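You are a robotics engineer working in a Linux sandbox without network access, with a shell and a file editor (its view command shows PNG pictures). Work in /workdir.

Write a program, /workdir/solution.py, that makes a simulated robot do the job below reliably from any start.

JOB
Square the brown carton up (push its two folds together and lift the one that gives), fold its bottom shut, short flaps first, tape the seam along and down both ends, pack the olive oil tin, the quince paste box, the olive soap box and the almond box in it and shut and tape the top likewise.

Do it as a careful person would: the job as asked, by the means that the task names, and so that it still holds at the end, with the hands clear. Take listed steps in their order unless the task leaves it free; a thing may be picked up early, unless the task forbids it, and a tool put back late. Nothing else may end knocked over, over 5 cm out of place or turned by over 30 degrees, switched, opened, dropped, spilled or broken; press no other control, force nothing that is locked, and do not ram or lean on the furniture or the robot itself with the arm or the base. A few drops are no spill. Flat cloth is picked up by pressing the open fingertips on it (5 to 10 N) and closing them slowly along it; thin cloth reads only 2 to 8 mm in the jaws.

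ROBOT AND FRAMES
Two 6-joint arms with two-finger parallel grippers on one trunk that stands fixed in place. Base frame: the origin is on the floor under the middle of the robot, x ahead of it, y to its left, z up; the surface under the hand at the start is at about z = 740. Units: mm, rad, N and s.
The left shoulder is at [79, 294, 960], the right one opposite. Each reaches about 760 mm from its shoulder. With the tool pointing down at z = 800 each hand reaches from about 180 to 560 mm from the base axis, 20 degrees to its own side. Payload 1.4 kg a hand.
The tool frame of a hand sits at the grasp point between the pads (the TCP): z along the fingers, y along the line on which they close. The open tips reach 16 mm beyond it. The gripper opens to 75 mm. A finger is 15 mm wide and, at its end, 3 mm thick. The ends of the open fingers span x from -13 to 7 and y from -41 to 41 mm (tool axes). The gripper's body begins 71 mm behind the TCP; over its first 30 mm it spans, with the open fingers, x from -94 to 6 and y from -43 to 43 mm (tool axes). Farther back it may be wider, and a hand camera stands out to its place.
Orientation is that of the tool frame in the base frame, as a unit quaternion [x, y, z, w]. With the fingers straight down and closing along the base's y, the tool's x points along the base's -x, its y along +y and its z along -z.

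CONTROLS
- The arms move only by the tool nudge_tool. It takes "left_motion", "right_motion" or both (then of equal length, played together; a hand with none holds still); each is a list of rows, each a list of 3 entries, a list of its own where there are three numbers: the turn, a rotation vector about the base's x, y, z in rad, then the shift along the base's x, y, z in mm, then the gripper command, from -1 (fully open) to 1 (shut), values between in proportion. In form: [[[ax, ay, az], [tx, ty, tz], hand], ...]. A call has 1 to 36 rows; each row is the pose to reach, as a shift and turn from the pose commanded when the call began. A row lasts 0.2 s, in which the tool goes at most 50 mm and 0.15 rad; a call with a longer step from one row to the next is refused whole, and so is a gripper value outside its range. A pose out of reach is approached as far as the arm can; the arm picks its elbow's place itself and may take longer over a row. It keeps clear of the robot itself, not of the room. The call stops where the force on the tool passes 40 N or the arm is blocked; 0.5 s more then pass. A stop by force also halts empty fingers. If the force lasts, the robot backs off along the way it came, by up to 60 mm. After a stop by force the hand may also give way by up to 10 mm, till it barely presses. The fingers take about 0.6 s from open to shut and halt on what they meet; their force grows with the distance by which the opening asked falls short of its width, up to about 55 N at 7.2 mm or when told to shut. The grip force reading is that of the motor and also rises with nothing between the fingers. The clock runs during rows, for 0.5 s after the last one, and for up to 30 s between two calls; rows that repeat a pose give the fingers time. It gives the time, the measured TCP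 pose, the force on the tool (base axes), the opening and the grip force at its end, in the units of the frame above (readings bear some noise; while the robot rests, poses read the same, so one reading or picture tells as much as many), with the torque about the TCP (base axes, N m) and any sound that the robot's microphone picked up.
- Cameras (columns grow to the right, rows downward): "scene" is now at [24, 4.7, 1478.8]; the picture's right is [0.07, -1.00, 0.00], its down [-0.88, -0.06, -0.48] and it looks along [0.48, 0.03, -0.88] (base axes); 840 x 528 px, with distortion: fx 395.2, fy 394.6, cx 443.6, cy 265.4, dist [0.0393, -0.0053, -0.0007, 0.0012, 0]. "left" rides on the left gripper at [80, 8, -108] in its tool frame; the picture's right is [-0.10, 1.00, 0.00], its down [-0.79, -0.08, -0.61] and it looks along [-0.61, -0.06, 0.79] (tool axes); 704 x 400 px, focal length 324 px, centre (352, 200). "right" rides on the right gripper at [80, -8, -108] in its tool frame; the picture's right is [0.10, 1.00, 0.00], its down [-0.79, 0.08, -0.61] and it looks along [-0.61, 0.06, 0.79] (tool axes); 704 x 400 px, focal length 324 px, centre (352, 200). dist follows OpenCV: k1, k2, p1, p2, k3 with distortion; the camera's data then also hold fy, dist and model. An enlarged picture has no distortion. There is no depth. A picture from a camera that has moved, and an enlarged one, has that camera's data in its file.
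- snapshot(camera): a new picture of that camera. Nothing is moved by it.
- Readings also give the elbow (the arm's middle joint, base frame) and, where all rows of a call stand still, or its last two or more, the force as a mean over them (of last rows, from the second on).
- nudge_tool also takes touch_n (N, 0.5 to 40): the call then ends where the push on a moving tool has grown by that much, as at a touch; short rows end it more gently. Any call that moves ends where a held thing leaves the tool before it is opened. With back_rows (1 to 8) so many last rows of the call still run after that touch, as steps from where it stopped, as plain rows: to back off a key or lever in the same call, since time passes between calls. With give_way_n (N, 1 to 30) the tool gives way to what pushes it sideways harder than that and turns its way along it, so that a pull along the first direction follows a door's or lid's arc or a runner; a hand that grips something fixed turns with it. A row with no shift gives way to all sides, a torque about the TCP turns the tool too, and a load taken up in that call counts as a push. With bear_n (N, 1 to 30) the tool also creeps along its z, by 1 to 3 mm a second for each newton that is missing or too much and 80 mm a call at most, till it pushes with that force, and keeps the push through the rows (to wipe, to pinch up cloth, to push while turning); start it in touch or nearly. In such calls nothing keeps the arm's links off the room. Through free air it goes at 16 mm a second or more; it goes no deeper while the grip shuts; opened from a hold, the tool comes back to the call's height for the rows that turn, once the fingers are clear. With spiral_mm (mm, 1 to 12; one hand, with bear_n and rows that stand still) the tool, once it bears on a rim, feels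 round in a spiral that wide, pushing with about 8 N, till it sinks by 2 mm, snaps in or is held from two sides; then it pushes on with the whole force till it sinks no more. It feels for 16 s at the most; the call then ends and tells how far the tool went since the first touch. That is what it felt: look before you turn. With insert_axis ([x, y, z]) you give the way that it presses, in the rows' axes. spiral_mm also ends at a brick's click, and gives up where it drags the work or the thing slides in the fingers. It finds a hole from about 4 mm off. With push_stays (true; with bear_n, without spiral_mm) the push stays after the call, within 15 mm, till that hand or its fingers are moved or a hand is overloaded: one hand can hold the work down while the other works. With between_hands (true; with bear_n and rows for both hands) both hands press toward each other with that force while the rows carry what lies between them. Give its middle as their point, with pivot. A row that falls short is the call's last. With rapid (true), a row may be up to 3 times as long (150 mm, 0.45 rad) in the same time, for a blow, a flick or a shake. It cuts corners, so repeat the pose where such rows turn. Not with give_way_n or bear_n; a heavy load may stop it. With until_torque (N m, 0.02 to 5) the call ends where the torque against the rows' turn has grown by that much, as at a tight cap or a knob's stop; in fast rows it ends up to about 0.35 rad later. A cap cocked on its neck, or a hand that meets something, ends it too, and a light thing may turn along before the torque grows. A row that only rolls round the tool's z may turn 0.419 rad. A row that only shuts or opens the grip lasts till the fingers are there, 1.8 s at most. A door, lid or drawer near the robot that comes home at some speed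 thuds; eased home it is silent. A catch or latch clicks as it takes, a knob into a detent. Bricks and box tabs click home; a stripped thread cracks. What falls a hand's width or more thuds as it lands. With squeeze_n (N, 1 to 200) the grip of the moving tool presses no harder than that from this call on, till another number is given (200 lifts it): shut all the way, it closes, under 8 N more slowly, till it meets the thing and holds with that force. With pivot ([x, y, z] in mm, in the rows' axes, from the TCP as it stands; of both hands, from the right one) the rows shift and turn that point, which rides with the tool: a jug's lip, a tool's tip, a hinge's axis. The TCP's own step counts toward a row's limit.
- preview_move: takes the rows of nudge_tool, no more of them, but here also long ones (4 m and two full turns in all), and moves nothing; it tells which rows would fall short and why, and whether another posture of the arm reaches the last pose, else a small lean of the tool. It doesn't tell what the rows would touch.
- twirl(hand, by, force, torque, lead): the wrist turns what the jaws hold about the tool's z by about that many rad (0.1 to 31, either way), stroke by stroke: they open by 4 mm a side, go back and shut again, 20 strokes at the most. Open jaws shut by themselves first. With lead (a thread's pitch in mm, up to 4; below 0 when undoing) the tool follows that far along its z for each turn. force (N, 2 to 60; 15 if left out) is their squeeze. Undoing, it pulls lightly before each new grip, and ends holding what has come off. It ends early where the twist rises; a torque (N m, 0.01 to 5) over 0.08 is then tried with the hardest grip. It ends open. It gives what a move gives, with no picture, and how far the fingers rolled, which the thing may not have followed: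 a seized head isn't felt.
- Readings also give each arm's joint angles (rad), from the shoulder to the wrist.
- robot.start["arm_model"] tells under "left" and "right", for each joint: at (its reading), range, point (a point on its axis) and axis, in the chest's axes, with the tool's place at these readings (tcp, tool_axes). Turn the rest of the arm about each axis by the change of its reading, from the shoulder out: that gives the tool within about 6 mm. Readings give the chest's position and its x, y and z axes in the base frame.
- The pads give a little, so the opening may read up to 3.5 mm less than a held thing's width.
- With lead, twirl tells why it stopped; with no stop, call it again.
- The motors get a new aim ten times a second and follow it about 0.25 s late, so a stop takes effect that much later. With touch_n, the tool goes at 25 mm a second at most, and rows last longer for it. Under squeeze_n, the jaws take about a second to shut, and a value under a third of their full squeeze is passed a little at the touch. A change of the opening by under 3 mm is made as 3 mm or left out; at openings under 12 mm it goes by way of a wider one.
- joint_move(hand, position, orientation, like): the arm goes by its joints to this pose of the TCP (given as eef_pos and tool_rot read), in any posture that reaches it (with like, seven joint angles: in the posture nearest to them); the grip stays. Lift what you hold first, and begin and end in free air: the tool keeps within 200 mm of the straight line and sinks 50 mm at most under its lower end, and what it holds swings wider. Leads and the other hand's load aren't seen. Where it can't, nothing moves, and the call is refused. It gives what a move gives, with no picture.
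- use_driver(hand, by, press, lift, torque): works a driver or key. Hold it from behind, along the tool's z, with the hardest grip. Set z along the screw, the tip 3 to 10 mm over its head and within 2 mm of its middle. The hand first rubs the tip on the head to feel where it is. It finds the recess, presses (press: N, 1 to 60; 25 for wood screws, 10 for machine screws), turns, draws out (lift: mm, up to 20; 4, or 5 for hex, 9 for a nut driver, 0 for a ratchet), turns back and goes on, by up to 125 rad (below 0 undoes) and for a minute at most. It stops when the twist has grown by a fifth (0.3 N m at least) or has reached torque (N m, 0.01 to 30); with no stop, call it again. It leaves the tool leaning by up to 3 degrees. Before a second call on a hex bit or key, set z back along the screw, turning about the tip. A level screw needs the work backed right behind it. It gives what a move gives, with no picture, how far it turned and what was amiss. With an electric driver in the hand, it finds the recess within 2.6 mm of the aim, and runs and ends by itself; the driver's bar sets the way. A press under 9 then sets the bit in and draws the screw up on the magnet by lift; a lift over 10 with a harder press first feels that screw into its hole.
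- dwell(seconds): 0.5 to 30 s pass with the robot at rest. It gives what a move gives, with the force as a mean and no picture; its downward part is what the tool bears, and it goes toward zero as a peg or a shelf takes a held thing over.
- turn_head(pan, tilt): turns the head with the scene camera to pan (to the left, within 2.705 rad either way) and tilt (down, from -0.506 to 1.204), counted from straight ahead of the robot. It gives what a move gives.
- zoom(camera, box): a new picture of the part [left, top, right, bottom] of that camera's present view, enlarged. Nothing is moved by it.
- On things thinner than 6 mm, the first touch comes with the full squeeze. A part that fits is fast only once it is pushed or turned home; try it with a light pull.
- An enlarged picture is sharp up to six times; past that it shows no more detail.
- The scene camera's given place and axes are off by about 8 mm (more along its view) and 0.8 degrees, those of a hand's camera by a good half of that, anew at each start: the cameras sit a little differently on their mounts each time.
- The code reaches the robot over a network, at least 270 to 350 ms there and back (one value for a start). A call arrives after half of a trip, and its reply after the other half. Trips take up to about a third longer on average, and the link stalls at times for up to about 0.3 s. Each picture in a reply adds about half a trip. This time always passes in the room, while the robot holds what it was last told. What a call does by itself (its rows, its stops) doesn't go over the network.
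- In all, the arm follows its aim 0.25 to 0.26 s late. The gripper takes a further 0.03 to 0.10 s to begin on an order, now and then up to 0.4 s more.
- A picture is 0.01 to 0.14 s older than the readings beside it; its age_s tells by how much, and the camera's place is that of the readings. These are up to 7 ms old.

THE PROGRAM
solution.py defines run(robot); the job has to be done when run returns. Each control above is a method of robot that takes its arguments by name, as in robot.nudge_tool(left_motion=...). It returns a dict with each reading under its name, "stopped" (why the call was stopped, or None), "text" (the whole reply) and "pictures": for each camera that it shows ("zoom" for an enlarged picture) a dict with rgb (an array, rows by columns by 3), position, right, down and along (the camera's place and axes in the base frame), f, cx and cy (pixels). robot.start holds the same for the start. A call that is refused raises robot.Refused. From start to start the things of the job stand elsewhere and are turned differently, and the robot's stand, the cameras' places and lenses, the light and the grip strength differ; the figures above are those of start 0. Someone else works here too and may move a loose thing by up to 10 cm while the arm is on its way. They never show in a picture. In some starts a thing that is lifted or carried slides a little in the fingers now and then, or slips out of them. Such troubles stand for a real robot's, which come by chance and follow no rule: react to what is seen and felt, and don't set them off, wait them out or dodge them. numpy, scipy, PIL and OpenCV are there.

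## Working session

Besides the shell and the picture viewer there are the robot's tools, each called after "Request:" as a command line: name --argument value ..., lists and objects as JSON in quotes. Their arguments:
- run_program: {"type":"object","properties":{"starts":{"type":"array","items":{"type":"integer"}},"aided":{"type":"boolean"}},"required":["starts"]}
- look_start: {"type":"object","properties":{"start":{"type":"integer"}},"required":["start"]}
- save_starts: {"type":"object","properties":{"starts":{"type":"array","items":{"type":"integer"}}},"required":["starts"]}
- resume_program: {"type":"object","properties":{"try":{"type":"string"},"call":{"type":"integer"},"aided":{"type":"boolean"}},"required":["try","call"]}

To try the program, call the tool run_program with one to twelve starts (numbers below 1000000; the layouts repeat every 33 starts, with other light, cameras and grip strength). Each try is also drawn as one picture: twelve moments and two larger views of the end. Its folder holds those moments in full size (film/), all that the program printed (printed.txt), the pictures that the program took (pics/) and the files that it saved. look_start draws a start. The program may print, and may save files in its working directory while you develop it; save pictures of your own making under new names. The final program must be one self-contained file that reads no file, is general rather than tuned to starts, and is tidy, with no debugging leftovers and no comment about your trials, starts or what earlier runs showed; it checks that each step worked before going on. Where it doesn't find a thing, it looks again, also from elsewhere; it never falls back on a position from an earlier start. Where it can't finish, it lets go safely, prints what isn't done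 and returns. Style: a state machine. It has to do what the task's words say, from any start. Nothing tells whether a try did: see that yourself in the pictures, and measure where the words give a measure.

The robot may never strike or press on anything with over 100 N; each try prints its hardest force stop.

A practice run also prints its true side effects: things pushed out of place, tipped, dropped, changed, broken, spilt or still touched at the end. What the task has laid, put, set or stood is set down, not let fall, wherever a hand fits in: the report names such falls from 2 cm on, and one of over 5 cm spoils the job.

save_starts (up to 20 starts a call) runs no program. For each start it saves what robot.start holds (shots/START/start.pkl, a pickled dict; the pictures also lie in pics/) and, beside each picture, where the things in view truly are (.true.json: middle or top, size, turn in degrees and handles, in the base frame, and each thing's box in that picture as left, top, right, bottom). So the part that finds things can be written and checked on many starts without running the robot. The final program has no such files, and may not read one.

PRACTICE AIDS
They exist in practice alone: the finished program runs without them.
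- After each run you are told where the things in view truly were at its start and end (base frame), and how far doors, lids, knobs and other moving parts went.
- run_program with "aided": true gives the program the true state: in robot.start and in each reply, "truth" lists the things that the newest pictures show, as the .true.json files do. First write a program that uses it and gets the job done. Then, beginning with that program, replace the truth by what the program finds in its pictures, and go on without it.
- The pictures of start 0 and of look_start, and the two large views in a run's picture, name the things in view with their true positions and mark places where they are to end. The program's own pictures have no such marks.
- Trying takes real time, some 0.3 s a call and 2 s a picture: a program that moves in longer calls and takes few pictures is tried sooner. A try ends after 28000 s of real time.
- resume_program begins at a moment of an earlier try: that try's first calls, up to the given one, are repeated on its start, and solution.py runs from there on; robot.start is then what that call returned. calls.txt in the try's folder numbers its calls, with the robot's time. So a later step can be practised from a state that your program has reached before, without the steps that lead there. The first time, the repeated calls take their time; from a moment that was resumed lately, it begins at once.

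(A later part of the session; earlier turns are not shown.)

```bash
cd /workdir; cat dev/x.py
```

```text
Z=A(0,0,1);X=A(1,0,0);Y=A(0,1,0)
def T(b,n): return b.truth['brown carton'+(' '+n if n else '')]
def clampR(hand,pitch,beta=1.0,Yw=np.eye(3)):
    n=A(0,-SIDE[hand],0); d=A(np.cos(pitch),0,-np.sin(pitch))
    return Yw@frame(n*np.sin(beta)+d*np.cos(beta),x=n)
def jpath(b,hand,p,R,g=None,n=8):
    q0=ik(hand,b.p[hand],b.R[hand])[0]; q1,m=ik(hand,p,R)
    if m<0.02: print('!! jpath',hand,m)
    return [fk(hand,q0+(q1-q0)*t)[:2]+(g,) for t in np.linspace(0,1,n+1)[1:]]
def square(b,overs=(142,)):
    tl,tr,F=0.7,0.0,24
    b.snap(); c=A(*T(b,'')['centre']); a=np.radians(T(b,'')['yaw']); u=A(np.cos(a),np.sin(a),0)
    Yw=Rz(a+np.pi/2)
    RL=Yw@Rx(-tl)@DOWN; RR=Yw@Rx(tr)@DOWN
    pl=c-u*125; pr=c+u*275; pl[2]=pr[2]=770
    b.move(left=[(tip(pl,RL)+Z*50,RL,SHUT),(tip(pl,RL),)],right=[(tip(pr,RR)+Z*50,RR,SHUT),(tip(pr,RR),)],hold=1)
    for h in SIDE:
        b.move(**{h:(b.p[h]-[0,0,45],)},speed=20,touch_n=5); b.show('touch',h)
    L0,R0=b.p['left']+u*14,b.p['right']-u*14
    b.move(left=press('left',L0,RL,u*3+[0,0,-3]),right=press('right',R0,RR,-u*3+[0,0,-1]),speed=40,hold=1)
    b.move(left=press('left',L0,RL,u*F+[0,0,-3]),right=press('right',R0,RR,-u*F),speed=60,hold=1); b.show('push')
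    b.move(right=press('right',R0+[0,0,35],RR,-u*F+[0,0,2]),speed=30,hold=1); b.show('lift')
    b.snap(); b.carton()
    c=A(*T(b,'')['centre']); H=c+u*110+[0,0,2]
    def at(deg,k=1,off=0):
        th=np.radians(deg); R=Yw@Rx(-np.interp(deg,[60,120],[0,0.5]))@Ry(-np.interp(deg,[30,100],[0,0.55]))@DOWN
        e=u*np.cos(th)+Z*np.sin(th); t=-u*np.sin(th)+Z*np.cos(th)
        p=H+e*152+R[:,2]*np.interp(deg,[20,90],[10,16])-R[:,1]*(8+off)
        F=-e*np.interp(deg,[20,50,90,115,140],[10,5,3,5,3])+t*np.interp(deg,[90,115],[1.5,2.5])
        return press('right',tip(p,R),R,F*k)
    RL2=Yw@Rx(-1.1)@DOWN; Lt=L0+RL[:,2]*16
    b.move(left=press('left',L0,RL,u*10+[0,0,-3]),right=at(22),speed=60)
    b.move(left=press('left',L0,RL,u*5+[0,0,-3]),right=[at(d) for d in (30,40,50)],speed=60)
    b.move(left=press('left',tip(Lt,RL2),RL2,u*2+[0,0,-3]),right=[at(d) for d in (60,70,80,90)],speed=80)
    b.move(right=[at(d) for d in (100,110,122)],speed=80)
    b.move(left=[(b.p['left']-u*20+Z*15,),(b.p['left']-u*170+Z*80,)])
    b.move(right=[at(d) for d in np.linspace(122,overs[0],5)],speed=60,hold=2); b.snap(); b.carton('over'); b.show('over','right')
    b.move(right=[at(d,0) for d in np.linspace(overs[0],70,7)[1:]]+[at(70,0,30)],speed=80,hold=2); b.snap(); b.carton('free')
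def turn(b,c,yaw,z1,F=6):
    """c: middle of the walls; lifts and turns near side up; z1: height of middle afterwards"""
    Yw=Rz(yaw); p0,p1=np.radians(25),np.radians(115)
    def pose(h,pitch,cc,gap,F):
        R=clampR(h,pitch,1.0,Yw); n=Yw@A(0,-SIDE[h],0)
        return press(h,tip(cc-n*(113+gap),R,17),R,n*F)+(OPEN,)
    b.move(**{h:jpath(b,h,*pose(h,p0,c+Z*60,50,0)) for h in SIDE})
    b.move(**{h:pose(h,p0,c,15,0) for h in SIDE},hold=1); b.show('beside'); b.snap(); b.carton()
    b.move(**{h:pose(h,p0,c,0,F) for h in SIDE},speed=40,hold=1); b.show('clamp'); b.snap(); b.carton()
    up=A(c[0],c[1],TABLE+165)
    b.move(**{h:[pose(h,p0,up,0,F)]+[pose(h,p,up,0,F) for p in np.linspace(p0,p1,7)[1:4]] for h in SIDE},speed=80,turn=0.4); b.snap(); b.carton('mid')
    b.move(**{h:[pose(h,p,up,0,F) for p in np.linspace(p0,p1,7)[4:]] for h in SIDE},speed=80,turn=0.4,hold=1); b.show('turned'); b.snap(); b.carton('turned')
    dn=A(c[0],c[1],z1)
    b.move(**{h:pose(h,p1,dn,0,F) for h in SIDE},speed=40,hold=1); b.show('down'); b.snap(); b.carton('down')
    b.move(**{h:[pose(h,p1,dn,0,0),pose(h,p1,dn,40,0)] for h in SIDE},speed=60,hold=1); b.snap(); b.carton('free')
def Rp(p): return Ry(-(np.pi/2-np.radians(p)))@DOWN
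def stand(b,c,yaw,cf,yaw1=0,sq=8):
    """c: middle of the lying sleeve; cf: middle (x,y) of the standing one"""
    Yw=Rz(yaw); c=A(c[0],c[1],TABLE)
    def near(h,back,up): 
        R=Yw@Rp(20); return tip(c+Yw@A(-92-back,111.5*SIDE[h],64+up),R),R
    b.move(**{h:jpath(b,h,*near(h,42,110),opening(45)) for h in SIDE})
    b.move(**{h:[near(h,40,10),near(h,0,0)] for h in SIDE},speed=100,hold=1); b.show('at')
    b.move(**{h:(None,None,SHUT) for h in SIDE},hold=3,squeeze_n=sq); b.show('shut'); b.snap(); b.carton('shut')
    if min(b.width(h) for h in SIDE)<1.5: raise SystemExit('missed')
    P0=c+Yw@A(120,0,0); P1=A(cf[0],cf[1],TABLE)-Rz(yaw1)@X*77
    def pose(h,rho,pitch,lift=0):
        t=min(rho/55,1); W=Rz(yaw+(yaw1-yaw)*t); R=W@Rp(pitch)
        g=P0+(P1-P0)*t+W@Ry(np.radians(rho))@A(-215,111.5*SIDE[h],68)+Z*lift
        return tip(g,R),R
    b.move(**{h:[pose(h,r,20+r,np.interp(r,[0,10,45,55],[5,15,15,-2])) for r in np.linspace(0,55,8)] for h in SIDE},speed=100,turn=0.4,hold=1); b.show('55'); b.snap(); b.carton('55')
    for h in SIDE:
        b.move(**{h:[(None,None,opening(20))]*3+[pose(h,55,38,-2),(None,None,SHUT)]},hold=4); b.show('regrip',h)
    b.snap(); b.carton('regripped')
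    b.move(**{h:[pose(h,r,r-17,-2) for r in np.linspace(55,90,5)] for h in SIDE},speed=80,hold=1); b.show('90'); b.snap(); b.carton('90')
    b.move(**{h:(None,None,opening(45)) for h in SIDE},hold=3,squeeze_n=200)
    W=Rz(yaw1)
    b.move(**{h:[(b.p[h]+W@[-25,0,70],W@Rp(58)),(b.p[h]+W@[-40,70*SIDE[h],70],W@Rp(50))] for h in SIDE},speed=80,hold=1); b.snap(); b.carton('free')
def finger(h,t,least=0.0,margin=0.2):
    """the most upright tool that reaches t with its tips"""
    d=A(t[0]-60,t[1]-300*SIDE[h],0); d=unit(d)
    for tilt in np.arange(least,1.2,0.05):
        R=rot(np.cross(d,Z),tilt)@Rz(np.arctan2(d[1],d[0]))@DOWN
        if ik(h,tip(t,R),R)[1]>margin: break
    return tip(t,R),R
def drag(b,c,yaw,c1,yaw1,F=5):
    def pts(t):
        m=c+(c1-c)*t; a=yaw+(yaw1-yaw)*t; u=A(np.cos(a),np.sin(a),0)
        return {'left':m-u*60,'right':m+u*180}
    def pose(h,t,z,F):
        q=pts(t)[h]; p,R=finger(h,A(q[0],q[1],z),0.3); return press(h,p,R,-Z*F)+(SHUT,)
    b.move(**{h:jpath(b,h,*pose(h,0,830,0)) for h in SIDE})
    b.move(**{h:pose(h,0,750,F) for h in SIDE},speed=80,hold=1); b.show('on')
    b.move(**{h:[pose(h,t,750,F) for t in np.linspace(0,1,6)[1:]] for h in SIDE},speed=80,hold=1); b.show('dragged')
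    b.move(**{h:pose(h,1,850,0) for h in SIDE},speed=100); b.snap(); b.carton('dragged')
def park(b,name,to):
    t=b.truth[name]; c=A(*t['centre']); a=(t['yaw']+90)%180-90; R=Rz(np.radians(a))@DOWN
    b.move(left=[(c+Z*100,R,OPEN),(c+Z*10,)],hold=1)
    b.move(left=(None,None,SHUT),hold=4,squeeze_n=20)
    d=A(to[0],to[1],c[2])
    b.move(left=[(c+Z*65,),(d+Z*65,),(d+Z*8,)],hold=1)
    b.move(left=(None,None,OPEN),hold=3,squeeze_n=200); b.move(left=(b.p['left']+Z*100,))
def mid(b):
    """middle of the standing carton and its yaw from the truth"""
    f,k=A(*T(b,'')['centre']),A(*T(b,'back wall')['centre'])
    return (f+k)/2,np.radians(T(b,'')['yaw']+90)
def sideR(h,beta,lean=0.0):
    """tool pointing inward and down, camera outward, fingers closing along x"""
    return Ry(-lean)@frame(A(0,-SIDE[h]*np.sin(beta),-np.cos(beta)),x=Y*SIDE[h])
def carton_tools(c,yaw,zh):
    Yw=Rz(yaw); O=A(c[0],c[1],zh)
    def put(h,p,R,F=(0,0,0),w=0,which=0):
        """the near (-1) or far (1) fingertip, or their middle, at p (carton axes)"""
        R=Yw@R; p=O+Yw@np.asarray(p,float); s=np.sign(R[:,1]@Yw@X)
        t=p-R[:,1]*s*which*(w/2+1.5)
        return press(h,tip(t,R),R,Yw@np.asarray(F,float),p)+(opening(w),)
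    return put
def arc(hinge,n,deg,r,off=0):
    a=np.radians(deg); out=Z*np.sin(a)-n*np.cos(a)
    return hinge+(Z*np.cos(a)+n*np.sin(a))*r+out*(4+off),out
def shorts(b,c,yaw,zh,over=130):
    put=carton_tools(c,yaw,zh)
    def pose(h,deg,F=0,off=0,r=58):
        n=-Y*SIDE[h]; p,out=arc(-n*112-Z*3.5,n,deg,r,off)
        return put(h,p,sideR(h,np.interp(deg,[0,45,90,135],[0.9,0.75,0.55,0.45]),np.interp(deg,[0,90],[0.35,0.12])),-out*F)
    b.move(**{h:[(b.p[h]+[0,SIDE[h]*50,10],)] for h in SIDE})
    b.move(**{h:jpath(b,h,*pose(h,0,0,30)) for h in SIDE},hold=1)
    b.move(**{h:[pose(h,d,np.interp(d,[0,40],[2,4])) for d in np.linspace(0,over,10)] for h in SIDE},speed=80,hold=12); b.snap(); b.carton('over')
    b.move(**{h:[pose(h,d) for d in np.linspace(over,90,4)]+[pose(h,90,0,50,20)] for h in SIDE},speed=100,hold=1); b.snap(); b.carton('free')
def crease(b,c,yaw,zh):
    put=carton_tools(c,yaw,zh); B=0.88
    def fork(h,x,z,lean,w,F=0,back=0,which=-1,y=80):
        R=sideR(h,B,lean); return put(h,A(x,y*SIDE[h],z)-R[:,2]*back,R,-Z*F,w,which)
    b.move(**{h:[fork(h,45,5,0.3,75,0,75)] for h in SIDE},hold=1)
    b.move(**{h:[fork(h,45,5,0.3,75)]+[fork(h,np.interp(t,[0,0.25],[50,63]),np.interp(t,[0.5,1],[-10,-4]),np.interp(t,[0,0.6,1],[0.3,0.85,1.2]),np.interp(t,[0,0.25,0.75],[75,62,10]),2) for t in np.linspace(0,1,16)] for h in SIDE},speed=80,hold=2); b.snap(); b.carton('pinch'); b.show('pinch')
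def longs(b,c,yaw,zh,ys=78):
    put=carton_tools(c,yaw,zh); B=0.88
    def grip(h,deg,r,beta,w,F=0,back=0):
        R=sideR(h,beta,np.radians(deg+2)); p,out=arc(A(77,ys*SIDE[h],0),-X,deg,r,-4); return put(h,p-R[:,2]*back,R,-Z*F,w)
    b.move(right=grip('right',59,10,B,0),hold=3,squeeze_n=12)
    b.move(left=[grip('left',59,10,B,18),grip('left',59,20,1.25,18),grip('left',59,46,1.25,18)],speed=60)
    b.move(left=(None,None,SHUT),hold=4,squeeze_n=12); b.snap(); b.carton('shallow'); b.show('shallow')
    b.move(right=[grip('right',59,12,B,24)]*2+[grip('right',56,20,1.1,30,0,10),grip('right',56,25,1.1,36,0,80)],speed=80,squeeze_n=200); b.snap(); b.carton('out')
    b.move(left=[grip('left',d,46,1.25,0,F) for d,F in ((62,3),(67,4),(72,5))],speed=60,hold=1); b.snap(); b.carton('72'); b.show('72','left')
    def far(deg,lean,w,F=0,beta=B):
        p,out=arc(A(77,ys,0),-X,deg,46); return put('left',p,sideR('left',beta,lean),-Z*F,w,1)
    b.move(left=[far(np.interp(t,[0,0.5,1],[72,74,90]),np.interp(t,[0,0.5,1],[1.25,0.4,-0.12]),np.interp(t,[0,0.45],[8,46]),np.interp(t,[0,0.5,1],[6,7,11]),np.interp(t,[0.3,0.8],[1.25,B])) for t in np.linspace(0,1,15)],speed=80,hold=1,squeeze_n=200); b.snap(); b.carton('far'); b.show('far','left')
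    b.move(left=[far(90,-0.12,w,11) for w in np.linspace(40,0,6)])
    def near(deg,F=0,off=0,y=ys-60,r=54):
        p,out=arc(A(-77,y,0),X,deg,r,off); return put('right',p,sideR('right',B,np.interp(deg,[0,90],[0.7,0.25])),-out*F)
    b.move(right=[near(0,0,35,-170),near(0,0,25)],speed=140)
    b.move(right=[near(d,np.interp(d,[0,40],[2,4])) for d in np.linspace(0,45,4)],speed=80,hold=1); b.snap(); b.carton('45')
    b.move(right=[near(d,np.interp(d,[45,90],[4,8])) for d in np.linspace(45,90,4)],speed=80,hold=1); b.snap(); b.carton('90'); b.show('90')
    hold=put('left',A(0,ys,4),sideR('left',B),-Z*14,60)
    b.move(left=[far(90,-0.12,w,11) for w in np.linspace(10,60,6)]+[hold],speed=80,hold=1)
    b.move(right=[near(90,0,15),near(90,0,70,-150)],speed=100,hold=1); b.snap(); b.carton('held'); b.show('held','left')
def opposed(b,c,yaw,zh,Fs=(2,5),degs=np.linspace(0,90,10),ys=22,r=56):
    put=carton_tools(c,yaw,zh)
    def pose(h,deg,F=0,off=0,y=ys):
        s=SIDE[h]; p,out=arc(A(77*s,y*s,0),-X*s,deg,r,off)
        lean=-s*np.interp(deg,[0,90],[0.4,0.15])
        if h=='right': return put(h,p,Rp(np.interp(deg,[0,90],[35,55])),-out*F,30)
        return put(h,p,sideR(h,0.85,lean),-out*F)
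    return pose
def swing(b,c,yaw,c1,yaw1,zh,h='left'):
    def pose(t,w,back=0):
        put=carton_tools(A(*c[:2])+(A(*c1[:2])-A(*c[:2]))*t,yaw+(yaw1-yaw)*t,zh); R=sideR(h,0.85)
        return put(h,A(-77,0,45)-R[:,2]*back,R,w=w)
    b.move(**{h:jpath(b,h,*pose(0,50,70))+[pose(0,50)]},hold=1)
    b.move(**{h:pose(0,0)},hold=4,squeeze_n=15)
    b.move(**{h:[pose(t,0) for t in np.linspace(0,1,6)[1:]]},speed=80,turn=0.4,hold=1)
    b.move(**{h:[pose(1,40)]*3+[pose(1,40,70)]},squeeze_n=200); b.snap(); b.carton('swung'); b.want=(c1,yaw1)
def aim(az,beta,lean=0.0):
    return Rz(np.radians(az))@Rx(np.radians(lean))@Ry(-np.radians(beta))@DOWN
def shorts(b,c,yaw,zh,over=152):
    put=carton_tools(c,yaw,zh); I=np.interp
    def pose(h,deg,F=0,off=0,r=None):
        n=-Y*SIDE[h]; p,out=arc(-n*112-Z*3.5,n,deg,r or I(deg,[90,150],[56,46]),off)
        az=-90 if h=='left' else I(deg,[0,90],[55,65])
        return put(h,p,aim(az,I(deg,[0,45,90,150],[52,43,32,18])),-out*F)
    b.move(**{h:jpath(b,h,*pose(h,0,0,30)) for h in SIDE},hold=1)
    b.move(**{h:[pose(h,d,I(d,[0,15,50,90,150],[0,6,5,4,6])) for d in np.linspace(0,over,12)] for h in SIDE},speed=80,hold=15); b.snap(); b.carton('over'); b.show('over')
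    b.move(**{h:[pose(h,d) for d in np.linspace(over,90,4)]+[pose(h,80,0,60,30)] for h in SIDE},speed=100,hold=1); b.snap(); b.carton('free')
def shut(b,c,yaw,zh,B=76):
    put=carton_tools(c,yaw,zh); I=np.interp
    def pinch(deg,w,F=0,Fx=0,back=0):
        p,out=arc(A(77,85+back,0),-X,deg,34,-4); return put('left',p,Ry(-np.radians(deg))@aim(-90,B),-Z*F-X*Fx-Y*F*0.08,w)
    def prod(x,y,z,F=0): return put('right',A(x,y,z),aim(80,55),-Z*F)
    def near(deg,F=0,off=0,y=55,r=48,down=0):
        p,out=arc(A(-77,y,0),X,deg,r,off); return put('right',p,aim(0,I(deg,[0,90],[55,48])),-out*F-Z*down)
    b.move(left=jpath(b,'left',*pinch(0,50,back=65)),right=jpath(b,'right',*prod(-20,-62,45)),hold=1)
    b.move(left=pinch(0,50),right=prod(-20,-62,20),speed=80,hold=1)
    b.move(left=pinch(0,0),hold=4,squeeze_n=40)
    b.move(left=pinch(0,0,7),right=prod(-20,-62,-12,2),speed=80,hold=1); b.snap(); b.carton('pinch'); b.show('pinch')
    b.move(left=[pinch(d,0,7) for d in np.linspace(0,84,8)[1:]]+[pinch(84,0,8)],speed=80,turn=0.5,hold=1); b.snap(); b.carton('rolled'); b.show('rolled','left')
    b.move(right=[prod(-20,-70,60),near(0,0,0,-60,140),near(0,0,50,-20,130),near(0,0,35,20,70),near(0,0,25)],hold=1)
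    ds=[0,5,10,15,20,35,50,65]; Fs=[0,4,8,12,15,11,8,6]; ff=[0,3,7,10,10,7,5,3]
    b.move(right=[near(d,F) for d,F in zip(ds,Fs)],left=[pinch(84,0,8,F) for F in ff],speed=60,hold=10); b.snap(); b.carton('near'); b.show('near')
    b.move(right=near(65,0,down=6),left=[pinch(84,0,6),pinch(60,0,4),pinch(46,0,1)],speed=100,hold=1)
    b.move(left=pinch(46,30),hold=3,squeeze_n=200); b.move(left=pinch(46,30,back=60),right=near(90,0,down=10,y=40),hold=8); b.snap(); b.carton('out')
    b.move(right=[near(90,0,0),near(60,0,5),near(45,0,55)],speed=100,hold=1); b.snap(); b.carton('free')
def astride(b,c,yaw,zh,y=70,F=14):
    put=carton_tools(c,yaw,zh)
    def at(x,z,F=0): return put('left',A(x,y,z),aim(-90,50),-Z*F,75)
    b.move(left=jpath(b,'left',*at(-5,90)),hold=1)
    b.move(left=[at(-5,45),at(0,8,6),at(0,4,F)],speed=80,hold=1); b.snap(); b.carton('astride'); b.show('astride','left')
```

```bash
cd /workdir; cat dev/g.py
```

```text
TAU=np.radians(15); GH=180.
GP=A(GH,38,6); GR=frame([-np.sin(TAU),0,np.cos(TAU)],y=[0,-1,0])
def gunR(psi,al):
    t=A(np.cos(psi),np.sin(psi),0); al=np.radians(al); h=t*np.cos(al)+Z*np.sin(al); m=-t*np.sin(al)+Z*np.cos(al)
    return np.array([h,m,np.cross(h,m)]).T
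def lying(yaw):
    h=-A(np.cos(yaw),np.sin(yaw),0); m=A(-np.sin(yaw),np.cos(yaw),0)
    return np.array([h,m,np.cross(h,m)]).T
def load(hand,p,R,loads):
    """commanded pose for the tool at (p,R) pushing with forces at points"""
    q,m=ik(hand,p,R); assert q is not None,(hand,p,R)
    w=sum(np.r_[np.asarray(F,float),np.cross((np.asarray(at)-p)/1000,F)] for F,at in loads)
    return fk(hand,q+jac(hand,q).T@w/STIFF)[:2]
GW=4.3
def gunpose(roller,G,F=(0,0,0),w=1):
    return load('right',roller+G@GP,G@GR,[(F,roller),(Z*GW*w,roller+G@A(130,45,0))])
def roller_now(b):
    G=b.ori('right')@GR.T; return b.pos('right')-G@GP,G
def gshow(b,tag):
    r,G=roller_now(b); print(f"{tag} t{b.r['t']:.0f} roller{r} al{np.degrees(np.arctan2(G[2,0],G[2,1])):.1f} k{G[:,2]*100} F{b.force('right')} T{A(*b.r['right_torque'])*10} w{b.width('right')}")
def gun_pick(b,c,yaw):
    L=lying(yaw); roller=A(c[0],c[1],769)-L@A(141,51,0); p=roller+L@GP
    for d in np.arange(0,0.6,0.02):
        R=Rz(d)@L@GR
        if min(ik('right',p+Z*z,R)[1] for z in (0,100))>0.05: break
    print('misalign',d,ik('right',p,R))
    b.move(right=jpath(b,'right',p+Z*100,R,OPEN,10),turn=0.73)
    b.move(right=(p,),speed=100,hold=1); b.settle(right=(p,R)); print(p); b.show('at','right'); b.snap('right')
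    b.move(right=(None,None,SHUT),hold=4,squeeze_n=200); b.show('shut','right'); b.snap('right')
    b.move(right=load('right',p+Z*100,R,[(Z*GW,roller+Z*100+L@A(130,45,0))]),speed=100,hold=2); b.show('up','right'); gshow(b,'up'); b.snap(); print(b.truth.get('green tape gun')); b.snap('right')
    b.mem['gun']=(p,R)
def tape_tools(c,yaw,zt):
    Yw=Rz(yaw); O=A(c[0],c[1],zt)
    def at(y,z,al,F=(0,0,0),x=0): return gunpose(O+Yw@A(x,y,z),gunR(yaw+np.pi/2,al),Yw@A(*F))+(SHUT,)
    return at
def where(b):
    if 'brown carton' in b.truth:
        t=T(b,''); a=np.radians(t['yaw']+90); b.mem['now']=(A(*t['centre'])+Rz(a)@X*76.7)[:2],a
    return b.mem['now']
def look(b,tag,z=True,zt=918):
    gshow(b,tag); p=b.snap(); b.carton(); g=b.truth.get('green tape gun'); m,yaw=where(b); O=A(m[0],m[1],zt)
    G=roller_now(b)[1]; psi=np.arctan2(G[1,2],G[0,2])+np.pi/2; off=None
    if g:
        d=A(*g['handles'][0])-g['centre']; al=np.degrees(np.arctan2(d[2],d@Rz(psi)@X)+0.152)
        G2=rot(Rz(psi)@X,np.radians(90-g['tilt']))@gunR(psi,al)
        r=A(*g['centre'])-G2@A(137,55,0); off=r-roller_now(b)[0]; print('    gun',Rz(-yaw)@(r-O),round(al),g['tilt'],'off',Rz(-yaw)@off,'L',Rz(-yaw)@b.force('left'),'R',Rz(-yaw)@b.force('right'))
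    if z: zoomat(b.robot,'scene',p,O-Z*20,240)
    return off
def swivel(b,c,yaw,c1,yaw1,zh,y=70):
    def pose(h,t,F,z=4):
        m=c+(c1-c)*t; a=yaw+(yaw1-yaw)*t
        if h=='left': return carton_tools(m,a,zh)('left',A(0,y,z),aim(-90,50),-Z*F,75)
        p,R=finger(h,A(m[0],m[1],zh)+Rz(a)@A(-25,-75,z),0.6); return press(h,p,R,-Z*F)+(SHUT,)
    b.move(right=jpath(b,'right',*pose('right',0,0,50)))
    b.move(right=pose('right',0,7),left=pose('left',0,10),speed=80,hold=1)
    b.move(**{h:[pose(h,t,F) for t in np.linspace(0,1.1,7)[1:]] for h,F in (('left',10),('right',7))},speed=60,turn=0.3,hold=1); b.snap(); b.carton('swivel'); b.show('swivel')
    b.move(right=pose('right',1.1,0,90),left=pose('left',1,12),speed=100,hold=1); b.snap(); b.carton('swivel')
def clamp(h,c,yaw,roll=0.0,F=0.0,gap=0.0,lift=0.0,back=0.0):
    Yw=Rz(yaw); s=SIDE[h]
    R=Yw@(Ry(np.radians(roll))@aim(-90,60) if h=='left' else aim(27-back*0.2,62,17-back*0.1))
    return press(h,tip(c+Yw@(A(0,s*(115+gap),0)+back*(A(0,0.2,0.7) if h=='left' else A(-1,0,0.4))),R),R,Yw@A(0,-s*F,lift))+(opening(60) if h=='left' else SHUT,)
def both(*poses): return {h:[clamp(h,*p) for p in poses] for h in SIDE}
def swivel(b,c,yaw,c1,yaw1,z,up=12,F=7):
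    c=A(c[0],c[1],z); c1=A(c1[0],c1[1],z)
    b.move(**{h:jpath(b,h,*clamp(h,c,yaw,0,0,30,0,90)) for h in SIDE})
    b.move(**both((c,yaw,0,0,20),(c,yaw,0,0,3)),speed=100,hold=1); b.show('beside')
    b.move(**both((c,yaw,0,F)),speed=60,hold=1); b.show('clamp'); b.snap(); b.carton('clamp')
    b.move(**both((c+Z*up,yaw,0,F,0,1),*[(c+(c1-c)*t+Z*up,yaw+(yaw1-yaw)*t,0,F,0,1) for t in np.linspace(0,1,6)[1:]]),speed=80,turn=0.4,hold=1); b.snap(); b.carton('turned'); b.show('turned')
    b.move(**both((c1-Z*4,yaw1,0,F),(c1,yaw1,0,0),(c1,yaw1,0,0,14,0,10),(c1,yaw1,0,0,20,0,110)),speed=80,hold=1); b.snap(); b.carton('free')
def holdtop(c,yaw,zt):
    put=carton_tools(c,yaw,zt-1.5)
    def hold(y,Fy=0,F=13,z=4): return put('left',A(0,y,z),aim(-90,45),(0,-Fy,-F),75)
    def side(y=10,Fy=0,F=13,z=4,x=24,az=-146,be=60): return put('left',A(x,y,z),aim(az,be),(0,-Fy,-F),0)
    return hold,side
def tape_start(b,c,yaw,zt,dx=4):
    hold,side=holdtop(c,yaw,zt); at0=tape_tools(c,yaw,zt)
    def at(y,z,al,F=(0,0,0)): return at0(y,z,al,F,x=dx)
    b.move(right=jpath(b,'right',*at(-175,40,80),12),turn=0.5,hold=2); gshow(b,'swung')
    b.move(right=at(-150,-55,88),hold=2); look(b,'before',0,zt); mark(b,'gun')
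    b.move(right=at(-128,-66,88),speed=60)
    b.move(right=at(-126,-66,88,(0,6,0)),left=hold(75,6),speed=60,hold=1); look(b,'wall',0,zt)
    b.move(right=at(-126,-22,88,(0,6,2.5)),speed=50,hold=1)
    b.move(right=[at(-126,-8,86,(0,3,2.5)),at(-126,8,84,(0,2,2))],left=hold(75,3),speed=50,hold=1); look(b,'edge',0,zt)
    b.move(right=[at(-118,13,82,(0,1,0)),at(-112,12,80,(0,1,-8))],speed=60,hold=1); look(b,'over',0,zt)
    b.move(right=at(-50,12,79,(0,2,-8)),speed=50,hold=1); look(b,'top',0,zt); mark(b,'top')
def tape_end(b,c,yaw,zt,dx=2):
    hold,side=holdtop(c,yaw,zt); at0=tape_tools(c,yaw,zt)
    def at(y,z,al,F=(0,0,0)): return at0(y,z,al,F,x=dx)
    b.move(right=at(-50,12,79,(0,2,-11)),left=[hold(75,0,0),hold(100,0,0,40),side(70,0,0,45,90,-140,60),side(30,0,0,45,100,-148,62)],speed=120,hold=1)
    b.move(right=[at(10,12,60,(0,2,-11)),at(70,12,46,(0,2,-11))],speed=50,hold=1); look(b,'top',1,zt)
    b.move(left=[side(10,0,0,35,40),side(10,0,0,10),side()],speed=100,hold=1); look(b,'side',1,zt); mark(b,'side')
    b.move(right=at(95,14,40,(0,2,-7)),speed=50,hold=1); look(b,'top',0,zt)
    b.move(right=[at(106,14,38,(0,2,-5)),at(120,8,36,(0,2,-3))],speed=50,hold=1); look(b,'edge',0,zt)
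    b.move(right=[at(130,-15,36,(0,0,-2)),at(129,-20,36,(0,-5,-2))],left=[side(),side(Fy=-3)],speed=50,hold=1); look(b,'wall',0,zt)
    b.move(right=[at(129,-45,36,(0,-5,-2)),at(129,-68,42,(0,-5,-2))],speed=50,hold=1); look(b,'down',0,zt); mark(b,'down')
    for al in (48,56,64):
        b.move(right=at(129,-70,al,(0,-5,0)),speed=50,hold=1); look(b,'cut',0,zt)
    b.move(right=at(150,-65,64),left=side(),speed=50,hold=1); look(b,'off',0,zt)
    b.move(left=[side(F=0),side(10,0,0,50,90)],speed=100,hold=1)
    b.move(right=[at(165,40,70),at(100,100,80),at(-100,100,85)],speed=120,hold=1); look(b,'away',1,zt); mark(b,'taped')
def gun_back(b):
    p,R=b.mem['gun']; G=R@GR.T; r=p-G@GP
    b.move(right=jpath(b,'right',*gunpose(r+Z*100,G),SHUT,12),turn=0.5,hold=1); b.show('over','right')
    b.move(right=[gunpose(r+Z*10,G),gunpose(r-Z*6,G,w=0)],speed=80,hold=1); b.show('down','right')
    b.move(right=[(None,None,OPEN)]*4+[(p+Z*110,R)],speed=100,hold=1); b.snap(); print(b.truth.get('green tape gun'))
def tumble(b,c,yaw,c1,yaw1,rho,F=7):
    """a quarter turn about the long axis"""
    z0,zup,z1={0:(866,900,818),90:(818,850,793)}[rho]
    def pose(t,z,F=0,gap=0,lift=0,back=0):
        a=yaw+(yaw1-yaw)*t; m=A(*(c+(c1-c)*t),z)+Rz(a)@Ry(np.radians(rho+90*t))@A(0,0,-8)
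        return (m,a,-45+90*t,F,gap,lift,back)
    b.move(**{h:jpath(b,h,*clamp(h,*pose(0,z0,0,25,0,110))) for h in SIDE})
    b.move(**both(pose(0,z0,0,16,0,15),pose(0,z0,0,3)),speed=100,hold=1); b.show('beside')
    b.move(**both(pose(0,z0,F)),speed=60,hold=1); b.show('clamp'); b.snap(); b.carton('clamp')
    b.move(**both(*[pose(t,zup,F,0,1) for t in np.linspace(0,1,7)]),speed=80,turn=0.5,hold=1); b.snap(); b.carton('turned'); b.show('turned')
    b.move(**both(pose(1,z1-4,F),pose(1,z1),pose(1,z1,0,20),pose(1,z1,0,25,0,110)),speed=80,hold=1); b.snap(); b.carton('free')
def clamp(h,c,yaw,roll=0.0,F=0.0,gap=0.0,lift=0.0,back=0.0):
    Yw=Rz(yaw); s=SIDE[h]; k=np.clip((np.degrees(yaw)-15)/38,0,1)
    R=Yw@(Ry(np.radians(roll))@aim(-90,62) if h=='left' else aim(55-28*k-back*0.2,62,17*k-back*0.1*k))
    return press(h,tip(c+Yw@(A(0,s*(115+gap),0)+back*(A(0,0.2,0.7) if h=='left' else A(-1,0,0.4))),R),R,Yw@A(0,-s*F,lift))+(opening(60) if h=='left' else SHUT,)
def tumble(b,c,yaw,c1,yaw1,rho,F=7):
    """a quarter turn about the long axis"""
    z0,zup,z1={0:(866,900,818),90:(818,850,793)}[rho]
    def pose(u,t,z,F=0,gap=0,lift=0,back=0):
        a=yaw+(yaw1-yaw)*u; m=A(*(c+(c1-c)*u),z)+Rz(a)@Ry(np.radians(rho+90*t))@A(0,0,-5)-Z*5
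        return (m,a,-43+90*t,F,gap,lift,back)
    b.move(**{h:jpath(b,h,*clamp(h,*pose(0,0,z0,0,25,0,110))) for h in SIDE})
    b.move(**both(pose(0,0,z0,0,16,0,15),pose(0,0,z0,0,3)),speed=100,hold=1); b.show('beside')
    b.move(**both(pose(0,0,z0,F)),speed=60,hold=1); b.show('clamp'); b.snap(); b.carton('clamp')
    b.move(**both(*[pose(u,0,z0+12+(zup-z0-12)*u,F,0,1) for u in np.linspace(0,1,4)]),speed=80,turn=0.5,hold=1); b.snap(); b.carton('lifted')
    b.move(**both(*[pose(1,t,zup,F,0,1) for t in np.linspace(0,0.5,4)[1:]]),speed=80,turn=0.5,hold=1); b.snap(); b.carton('half')
    b.move(**both(*[pose(1,t,zup,F,0,1) for t in np.linspace(0.5,1,4)[1:]]),speed=80,turn=0.5,hold=1); b.snap(); b.carton('turned'); b.show('turned')
    b.move(**both(pose(1,1,z1-4,F),pose(1,1,z1),pose(1,1,z1,0,20),pose(1,1,z1,0,25,0,110)),speed=80,hold=1); b.snap(); b.carton('free')
def clamp(h,c,yaw,F=0.0,gap=0.0,lift=0.0,back=0.0):
    Yw=Rz(yaw); s=SIDE[h]; k=np.clip((np.degrees(yaw)-15)/38,0,1)
    R=Yw@(aim(-80-40*k,62) if h=='left' else aim(55-25*k-back*0.15*k,60,17*k-back*0.1*k))
    t=c+Yw@(A(0,s*(113.5+gap),0)+back*(A(0,0.2,0.7) if h=='left' else A(-0.8*k,-0.2*(1-k),0.8-0.35*k)))
    return press(h,t-R@A(-6,0,16),R,Yw@A(0,-s*F,lift))+(SHUT,)
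def tumble(b,c,yaw,c1,yaw1,rho,F=6):
    """a quarter turn about the long axis"""
    x0,z0,zup,x1,z1={0:(-55,863,930,-3,873),90:(-36,795,856,-24,830)}[rho]
    P0=A(*c,z0)+Rz(yaw)@X*x0; P1=A(*c1,z1)+Rz(yaw1)@X*x1; bias={h:0 for h in SIDE}
    def pose(u,z,*k):
        P=P0+(P1-P0)*u; return (A(P[0],P[1],z),yaw+(yaw1-yaw)*u)+k
    def both(*ps): return {h:[(lambda w:(w[0]-bias[h],)+w[1:])(clamp(h,*p)) for p in ps] for h in SIDE}
    b.move(**{h:jpath(b,h,*clamp(h,*pose(0,z0,0,25,0,90))) for h in SIDE})
    b.move(**both(pose(0,z0,0,18,0,15),pose(0,z0,0,10)),speed=100,hold=1); b.show('beside')
    bias={h:b.pos(h)-b.p[h] for h in SIDE}
    b.move(**both(pose(0,z0,0,0),pose(0,z0,F)),speed=60,hold=1); b.show('clamp'); b.snap(); b.carton('clamp')
    for us in ((0.25,0.5),(0.75,1)):
        b.move(**both(*[pose(u,z0+(zup-z0)*u,F,0,0.5) for u in us]),speed=60,turn=0.4,hold=1); b.snap(); b.carton('lifted'); b.show('lifted')
    b.move(**both(pose(1,z1-8,F)),speed=50,hold=1); b.snap(); b.carton('down')
    b.move(**both(pose(1,z1),pose(1,z1,0,20),pose(1,z1,0,25,0,90)),speed=80,hold=1); b.snap(); b.carton('free')
```

```bash
cd /workdir; cat dev/p.py; cat dev/e2.py
```

```text
SIZE={'olive oil tin':(123,55,38),'quince paste box':(90,56,32),'olive soap box':(80,52,30),'almond box':(88,54,38)}
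def clamp(h,c,yaw,F=0.0,gap=0.0,lift=0.0,back=0.0):
    Yw=Rz(yaw); s=SIDE[h]; k=np.clip((np.degrees(yaw)-15)/38,0,1)
    R=Yw@(aim(-80-40*k,52+8*k) if h=='left' else aim(55-25*k-back*0.15*k,60,17*k-back*0.1*k))
    t=c+Yw@(A(0,s*(113.5+gap),0)+back*(A(0,0.2,0.7) if h=='left' else A(-0.8*k,-0.2*(1-k),0.8-0.35*k)))
    return press(h,t-R@A(-6,0,16),R,Yw@A(0,-s*F,lift))+(SHUT,)
def slide(b,c,yaw,c1,yaw1,z,F=6,lift=0.5):
    bias={h:0 for h in SIDE}
    def pose(u,*k): return (A(*(c+(c1-c)*u),z),yaw+(yaw1-yaw)*u)+k
    def both(*ps): return {h:[(lambda w:(w[0]-bias[h],)+w[1:])(clamp(h,*p)) for p in ps] for h in SIDE}
    b.move(**{h:jpath(b,h,*clamp(h,*pose(0,0,25,0,90))) for h in SIDE})
    b.move(**both(pose(0,0,18,0,15),pose(0,0,10)),speed=100,hold=1); b.show('beside')
    bias={h:b.pos(h)-b.p[h] for h in SIDE}
    b.move(**both(pose(0,0,0),pose(0,F)),speed=60,hold=1); b.show('clamp'); b.snap(); b.carton('clamp')
    b.move(**both(*[pose(u,F,0,lift) for u in np.linspace(0,1,7)[1:]]),speed=60,turn=0.3,hold=2); b.snap(); b.carton('slid'); b.show('slid')
    b.move(**both(pose(1),pose(1,0,20),pose(1,0,25,0,90)),speed=80,hold=1); b.snap(); b.carton('free')
def upright(h,t,R0,least=0.0,margin=0.12):
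    """R0 leaned outward as little as needed to put the tips at t"""
    d=unit(A(t[0]-60,t[1]-300*SIDE[h],0))
    for tilt in np.arange(least,1.25,0.02):
        R=rot(np.cross(d,Z),tilt)@R0
        if ik(h,tip(t,R),R)[1]>margin: break
    return tip(t,R),R
def good(b,name):
    t=b.truth[name]; return A(*t['centre']),np.radians(t['yaw'])
def gsay(b,tag,*names):
    b.snap(); print('   ',tag,*[f"{n.split()[-2]} {t['centre']} y{t['yaw']} t{t['tilt']};" for n,t in b.truth.items() if n in (names or SIZE) or n=='brown carton'])
def draw(b,name,to,F=8,h='left'):
    c,a=good(b,name); top=TABLE+SIZE[name][2]
    def pose(u,z,F=0):
        q=c[:2]+(to-c[:2])*u; t=A(q[0],q[1],z); p,R=upright(h,t,Rz(np.arctan2(t[1]-300*SIDE[h],t[0]-60))@DOWN,0.5,0.25)
        return press(h,p,R,-Z*F+A(*unit(to-c[:2]),0)*F*0.4*(0<u))+(SHUT,)
    b.move(**{h:jpath(b,h,*pose(0,top+70))})
    b.move(**{h:pose(0,top+15)},speed=100,hold=1); b.show('above',h)
    b.move(**{h:pose(0,top,F)},speed=60,hold=1); b.show('on',h)
    b.move(**{h:[pose(u,top,F) for u in np.linspace(0.01,1,6)]},speed=60,hold=1); b.show('drawn',h); gsay(b,'drawn',name)
    b.move(**{h:[pose(1,top),pose(1,top+70)]},speed=100,hold=1)
TILT=0.07
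def hand_for(yaw): return Rz(yaw)@Ry(-TILT)@DOWN
def take(b,name,sq=20):
    c,a=good(b,name); top=TABLE+SIZE[name][2]; h='left'; t=A(c[0],c[1],top-18)
    az=np.arctan2(c[1]-300,c[0]-60); a=az+(a-az+np.pi/2)%np.pi-np.pi/2; R0=hand_for(a)
    b.move(left=jpath(b,h,*upright(h,t+Z*90,R0),OPEN))
    w=upright(h,t+Z*30,R0); b.move(left=w,speed=100,hold=1); b.settle(left=w); bias=b.p[h]-w[0]; b.snap('left')
    p,R=upright(h,t,R0); b.move(left=(p+bias,R),speed=60,hold=1); b.show('at',h); print(p)
    b.move(left=(None,None,SHUT),hold=5,squeeze_n=sq); b.show('shut',h)
    b.move(left=upright(h,t+Z*60,R0),speed=100,hold=1); b.show('up',h); gsay(b,'up',name)
def stow(b,name,c,yaw,x,floor,y=-12):
    h='left'; H=SIZE[name][2]; R0=hand_for(yaw-np.pi/2)
    def at(x,z,y=y): return upright(h,A(c[0],c[1],z+H-18)+Rz(yaw)@A(x,y,0),R0)
    p=b.p[h]+b.R[h][:,2]*16
    b.move(left=[upright(h,A(p[0],max(p[1],c[1]+200),930+H-18),R0)],turn=0.5)
    b.move(left=[at(0,935,100),at(0,935)],speed=120,hold=1); b.show('high',h); b.snap('left')
    b.move(left=[at(0,880),at(0,840)],speed=100,hold=1); b.settle(left=at(0,840),n=1); bias=b.p[h]-at(0,840)[0]; b.show('in',h); gsay(b,'in',name); b.snap('left')
    def bi(w): return (w[0]+bias,w[1])
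    b.move(left=[bi(at(0,max(798,floor+15))),bi(at(x,max(795,floor+12))),bi(at(x,floor+8))],speed=60,hold=1); b.show('low',h); gsay(b,'low',name)
    b.move(left=bi(at(x,floor-15)),speed=40,hold=1); b.show('down',h); print(at(x,floor)[0])
    b.move(left=[bi(at(x,floor))+(opening(SIZE[name][1]+9),)],hold=3,squeeze_n=200); b.show('open',h); gsay(b,'open',name)
    b.move(left=[bi(at(x,floor+25)),bi(at(x*0.3,floor+45)),at(0,860),at(0,920),at(0,920,200)],speed=100,hold=1); gsay(b,'out')
TILT=0.12
def box(b):
    t=T(b,''); a=np.radians(t['yaw']+90); return (A(*t['centre'])-Rz(a)@X*76.7)[:2],a
def stow(b,name,c,yaw,s,floor,y=-24):
    h='left'; H=SIZE[name][2]; R0=hand_for(yaw-np.pi/2)
    def at(x,z,y=y,lean=0): 
        t=A(c[0],c[1],z+H-17)+Rz(yaw)@A(x,y,0)
        if not lean: return upright(h,t,R0)
        R=rot(Rz(yaw)@Y,-lean)@R0; return tip(t,R),R
    p=b.p[h]+b.R[h][:,2]*16; L=(0.29 if s>0 else -0.19); x=(42 if s>0 else -35)
    b.move(left=[upright(h,A(p[0],max(p[1],c[1]+200),930+H-18),R0)],turn=0.5)
    b.move(left=[at(0,935,100),at(0,935,-10)],speed=120,hold=1); b.show('high',h)
    b.move(left=[at(0,880,-10),at(0,845,-15)],speed=100,hold=1); bias=b.p[h]-b.pos(h); b.show('in',h); gsay(b,'in',name)
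    def bi(w): return (w[0]+bias,w[1])
    b.move(left=[bi(at(10*s,830,lean=L/2)),bi(at(x,max(802,floor+22),lean=L))],speed=60,hold=1); b.show('side',h); gsay(b,'side',name)
    b.move(left=[bi(at(x,floor+8,lean=L)),bi(at(x-2*s,floor-8,lean=L))],speed=40,hold=1); b.show('down',h); print(at(x,floor+7,lean=L)[0]); gsay(b,'down',name)
    b.move(left=[at(x-4*s,floor+4,lean=L)+(opening(SIZE[name][1]+9),)],hold=3,squeeze_n=200); b.show('open',h); gsay(b,'open',name)
    b.move(left=[at(x-8*s,floor+30,lean=L*0.9),at(10*s,max(floor+50,835),lean=L/3),at(0,870,-10),at(0,920,-10),at(0,920,200)],speed=100,hold=1); gsay(b,'out')
def shorts(b,c,yaw,zh,over=(152,152)):
    put=carton_tools(c,yaw,zh); I=np.interp; top=dict(zip(SIDE,over))
    def pose(h,deg,F=0,off=0,r=None):
        deg=min(deg,top[h]); n=-Y*SIDE[h]; p,out=arc(-n*112-Z*3.5,n,deg,r or I(deg,[90,150],[56,46]),off)
        az=-90 if h=='left' else I(deg,[0,90],[55,65])
        return put(h,p,aim(az,I(deg,[0,45,90,150],[52,43,32,18])),-out*F)
    b.move(**{h:jpath(b,h,*pose(h,0,0,30)) for h in SIDE},hold=1)
    b.move(**{h:[pose(h,d,I(min(d,top[h]),[0,15,50,90,150],[0,6,5,4,6])) for d in np.linspace(0,max(over),12)] for h in SIDE},speed=80,hold=15); b.snap(); b.carton('over'); b.show('over')
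    b.move(**{h:[pose(h,d) for d in np.linspace(max(over),90,4)]+[pose(h,70,0,70,30)] for h in SIDE},speed=100,hold=1); b.snap(); b.carton('free')
def where(b):
    if 'brown carton' in b.truth:
        t=T(b,''); a=np.radians(t['yaw']+90); b.mem['now']=(A(*t['centre'])-Rz(a)@X*76.7)[:2],a
    return b.mem['now']
def slide(b,c,yaw,c1,yaw1,z,F=6,lift=0.5,lever=0):
    bias={h:0 for h in SIDE}
    def pose(u,e,*k): return (A(*(c+(c1-c)*u+e[:2]),z),yaw+(yaw1-yaw)*u)+k
    def one(h,u,e,*k):
        m,a,*k=pose(u,e,*k); w=clamp(h,m-Rz(a)@X*lever*(h=='left'),a,*k); return (w[0]-bias[h]-Rz(a)@X*SIDE[h]*113*e[2],)+w[1:]
    def both(*ps): return {h:[one(h,*p) for p in ps] for h in SIDE}
    def felt():
        l,r=[b.pos(h)+b.ori(h)@A(-6,0,16) for h in SIDE]; return A(*(l+r)[:2]/2,np.arctan2(r[0]-l[0],l[1]-r[1]))
    e=np.zeros(3)
    b.move(**{h:jpath(b,h,*one(h,0,e,0,25,0,90)) for h in SIDE})
    b.move(**both((0,e,0,18,0,15),(0,e,0,10)),speed=100,hold=1); b.show('beside')
    bias={h:b.pos(h)-b.p[h] for h in SIDE}
    b.move(**both((0,e,0,0),(0,e,F)),speed=60,hold=1); b.show('clamp'); b.snap(); b.carton('clamp')
    f0=felt(); D=A(*(c1-c),yaw1-yaw); u0=0
    for u in (0.35,0.7,1,1,1):
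        b.move(**both(*[(v,e,F,0,lift) for v in np.linspace(u0,u,3)[1:]]),speed=60,turn=0.3,hold=1); u0=u
        err=f0+D*u-felt(); print(u,err*[1,1,57.3],e*[1,1,57.3])
        if u==1 and np.hypot(*err[:2])<4 and abs(err[2])<0.025: break
        e=np.clip(e+err*[0.8,0.8,1.2],[-35,-35,-0.3],[35,35,0.3])
    b.snap(); b.carton('slid'); b.show('slid'); e=0*e
    b.move(**both((1,e),(1,e,0,20),(1,e,0,25,0,90)),speed=80,hold=1); b.snap(); b.carton('free')
def astride(b,c,yaw,zh,y=75,F=13):
    put=carton_tools(c,yaw,zh)
    def at(x,z,F=0): return put('left',A(x,y,z),aim(-90,45),-Z*F,75)
    b.move(left=jpath(b,'left',*at(0,100)),hold=1); b.show('above','left')
    b.move(left=[at(0,50),at(0,8,6),at(0,4,F)],speed=80,hold=1); b.snap(); b.carton('astride'); b.show('astride','left')

def tape(b,c,yaw,zt):
    hold,side=holdtop(c,yaw,zt); at0=tape_tools(c,yaw,zt); off=np.zeros(3); Yw=Rz(yaw); O=A(*c,zt)
    def at(y,z,al,F=(0,0,0)): return at0(y-off[1],z-off[2],al,F,x=-off[0]-2)
    def felt(): return Yw.T@(roller_now(b)[0]-O)+off
    b.move(right=jpath(b,'right',*at(-175,50,80),12),turn=0.5,hold=2)
    b.move(right=at(-150,30,86),hold=2); off=Yw.T@look(b,'hover',0,zt); mark(b,'gun')
    b.move(right=[at(-152,-50,88),at(-145,-58,88)],speed=80,hold=1); print(felt())
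    b.move(right=at(-128,-62,88),speed=60)
    b.move(right=at(-126,-62,88,(0,6,0)),left=hold(75,6),speed=60,hold=1); look(b,'wall',0,zt); wall=felt(); print(wall)
    b.move(right=at(-126,-22,88,(0,6,2.5)),speed=50,hold=1); look(b,'up',0,zt)
    for z in (10,18,26):
        b.move(right=[at(-126,z-18,86,(0,3,2.5)),at(-126,z,84,(0,2.5,2))],left=hold(75,3),speed=50,hold=1); look(b,'edge',0,zt); print(felt())
        if felt()[1]>wall[1]+14: break
    b.move(right=[at(-108,z+6,82,(0,2,0)),at(-102,12,80,(0,1.5,-8))],speed=60,hold=1); look(b,'over',0,zt)
    b.move(right=at(-50,12,79,(0,2,-8)),speed=50,hold=1); look(b,'top',0,zt); mark(b,'top'); print(felt())
    b.move(right=at(-50,12,79,(0,2,-11)),left=[hold(75,0,0),hold(100,0,0,40),side(70,0,0,45,90,-140,60),side(30,0,0,45,100,-148,62)],speed=120,hold=1)
    b.move(right=[at(10,12,60,(0,2,-11)),at(70,12,46,(0,2,-11))],speed=50,hold=1); look(b,'top',1,zt)
    b.move(left=[side(10,0,0,35,40),side(10,0,0,10),side()],speed=100,hold=1); look(b,'side',1,zt); mark(b,'side')
    b.move(right=at(95,14,40,(0,2,-7)),speed=50,hold=1); look(b,'top',0,zt)
    b.move(right=[at(106,14,38,(0,2,-5)),at(120,8,36,(0,2,-3))],speed=50,hold=1); look(b,'edge',0,zt)
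    b.move(right=[at(130,-15,36,(0,0,-2)),at(129,-20,36,(0,-5,-2))],left=[side(),side(Fy=-3)],speed=50,hold=1); look(b,'wall',0,zt)
    b.move(right=[at(129,-45,36,(0,-5,-2)),at(129,-64,41,(0,-5,-2))],speed=50,hold=1); look(b,'down',0,zt); mark(b,'down')
    for al in (48,56,64):
        b.move(right=at(129,-64,al,(0,-5,0)),speed=50,hold=1); look(b,'cut',0,zt)
        if 'snap' in b.r['text']: break
    b.move(right=at(150,-60,al),left=side(),speed=50,hold=1); look(b,'off',0,zt)
    b.move(left=[side(F=0),side(10,0,0,50,90)],speed=100,hold=1)
    b.move(right=[at(165,40,70),at(100,100,80),at(-100,100,85)],speed=120,hold=1); look(b,'away',1,zt); mark(b,'taped')
def run(robot):
    b=Bot(robot); restore(b,'080'); b.snap(); c,yaw=where(b)
    b.move(right=[(b.p['right']+A(0,-120,60),)])
    slide(b,c,yaw,A(452,-72),np.radians(52),810,6.5,0.3,35); mark(b,'slid'); c,yaw=where(b)
    astride(b,c,yaw,843); c,yaw=where(b); mark(b,'astride')
    gun_pick(b,A(523,-508),np.radians(26)); tape(b,c,yaw,845); gun_back(b); mark(b,'done')
    p=b.snap(); zoomat(robot,'scene',p,A(*c,820),260)
```

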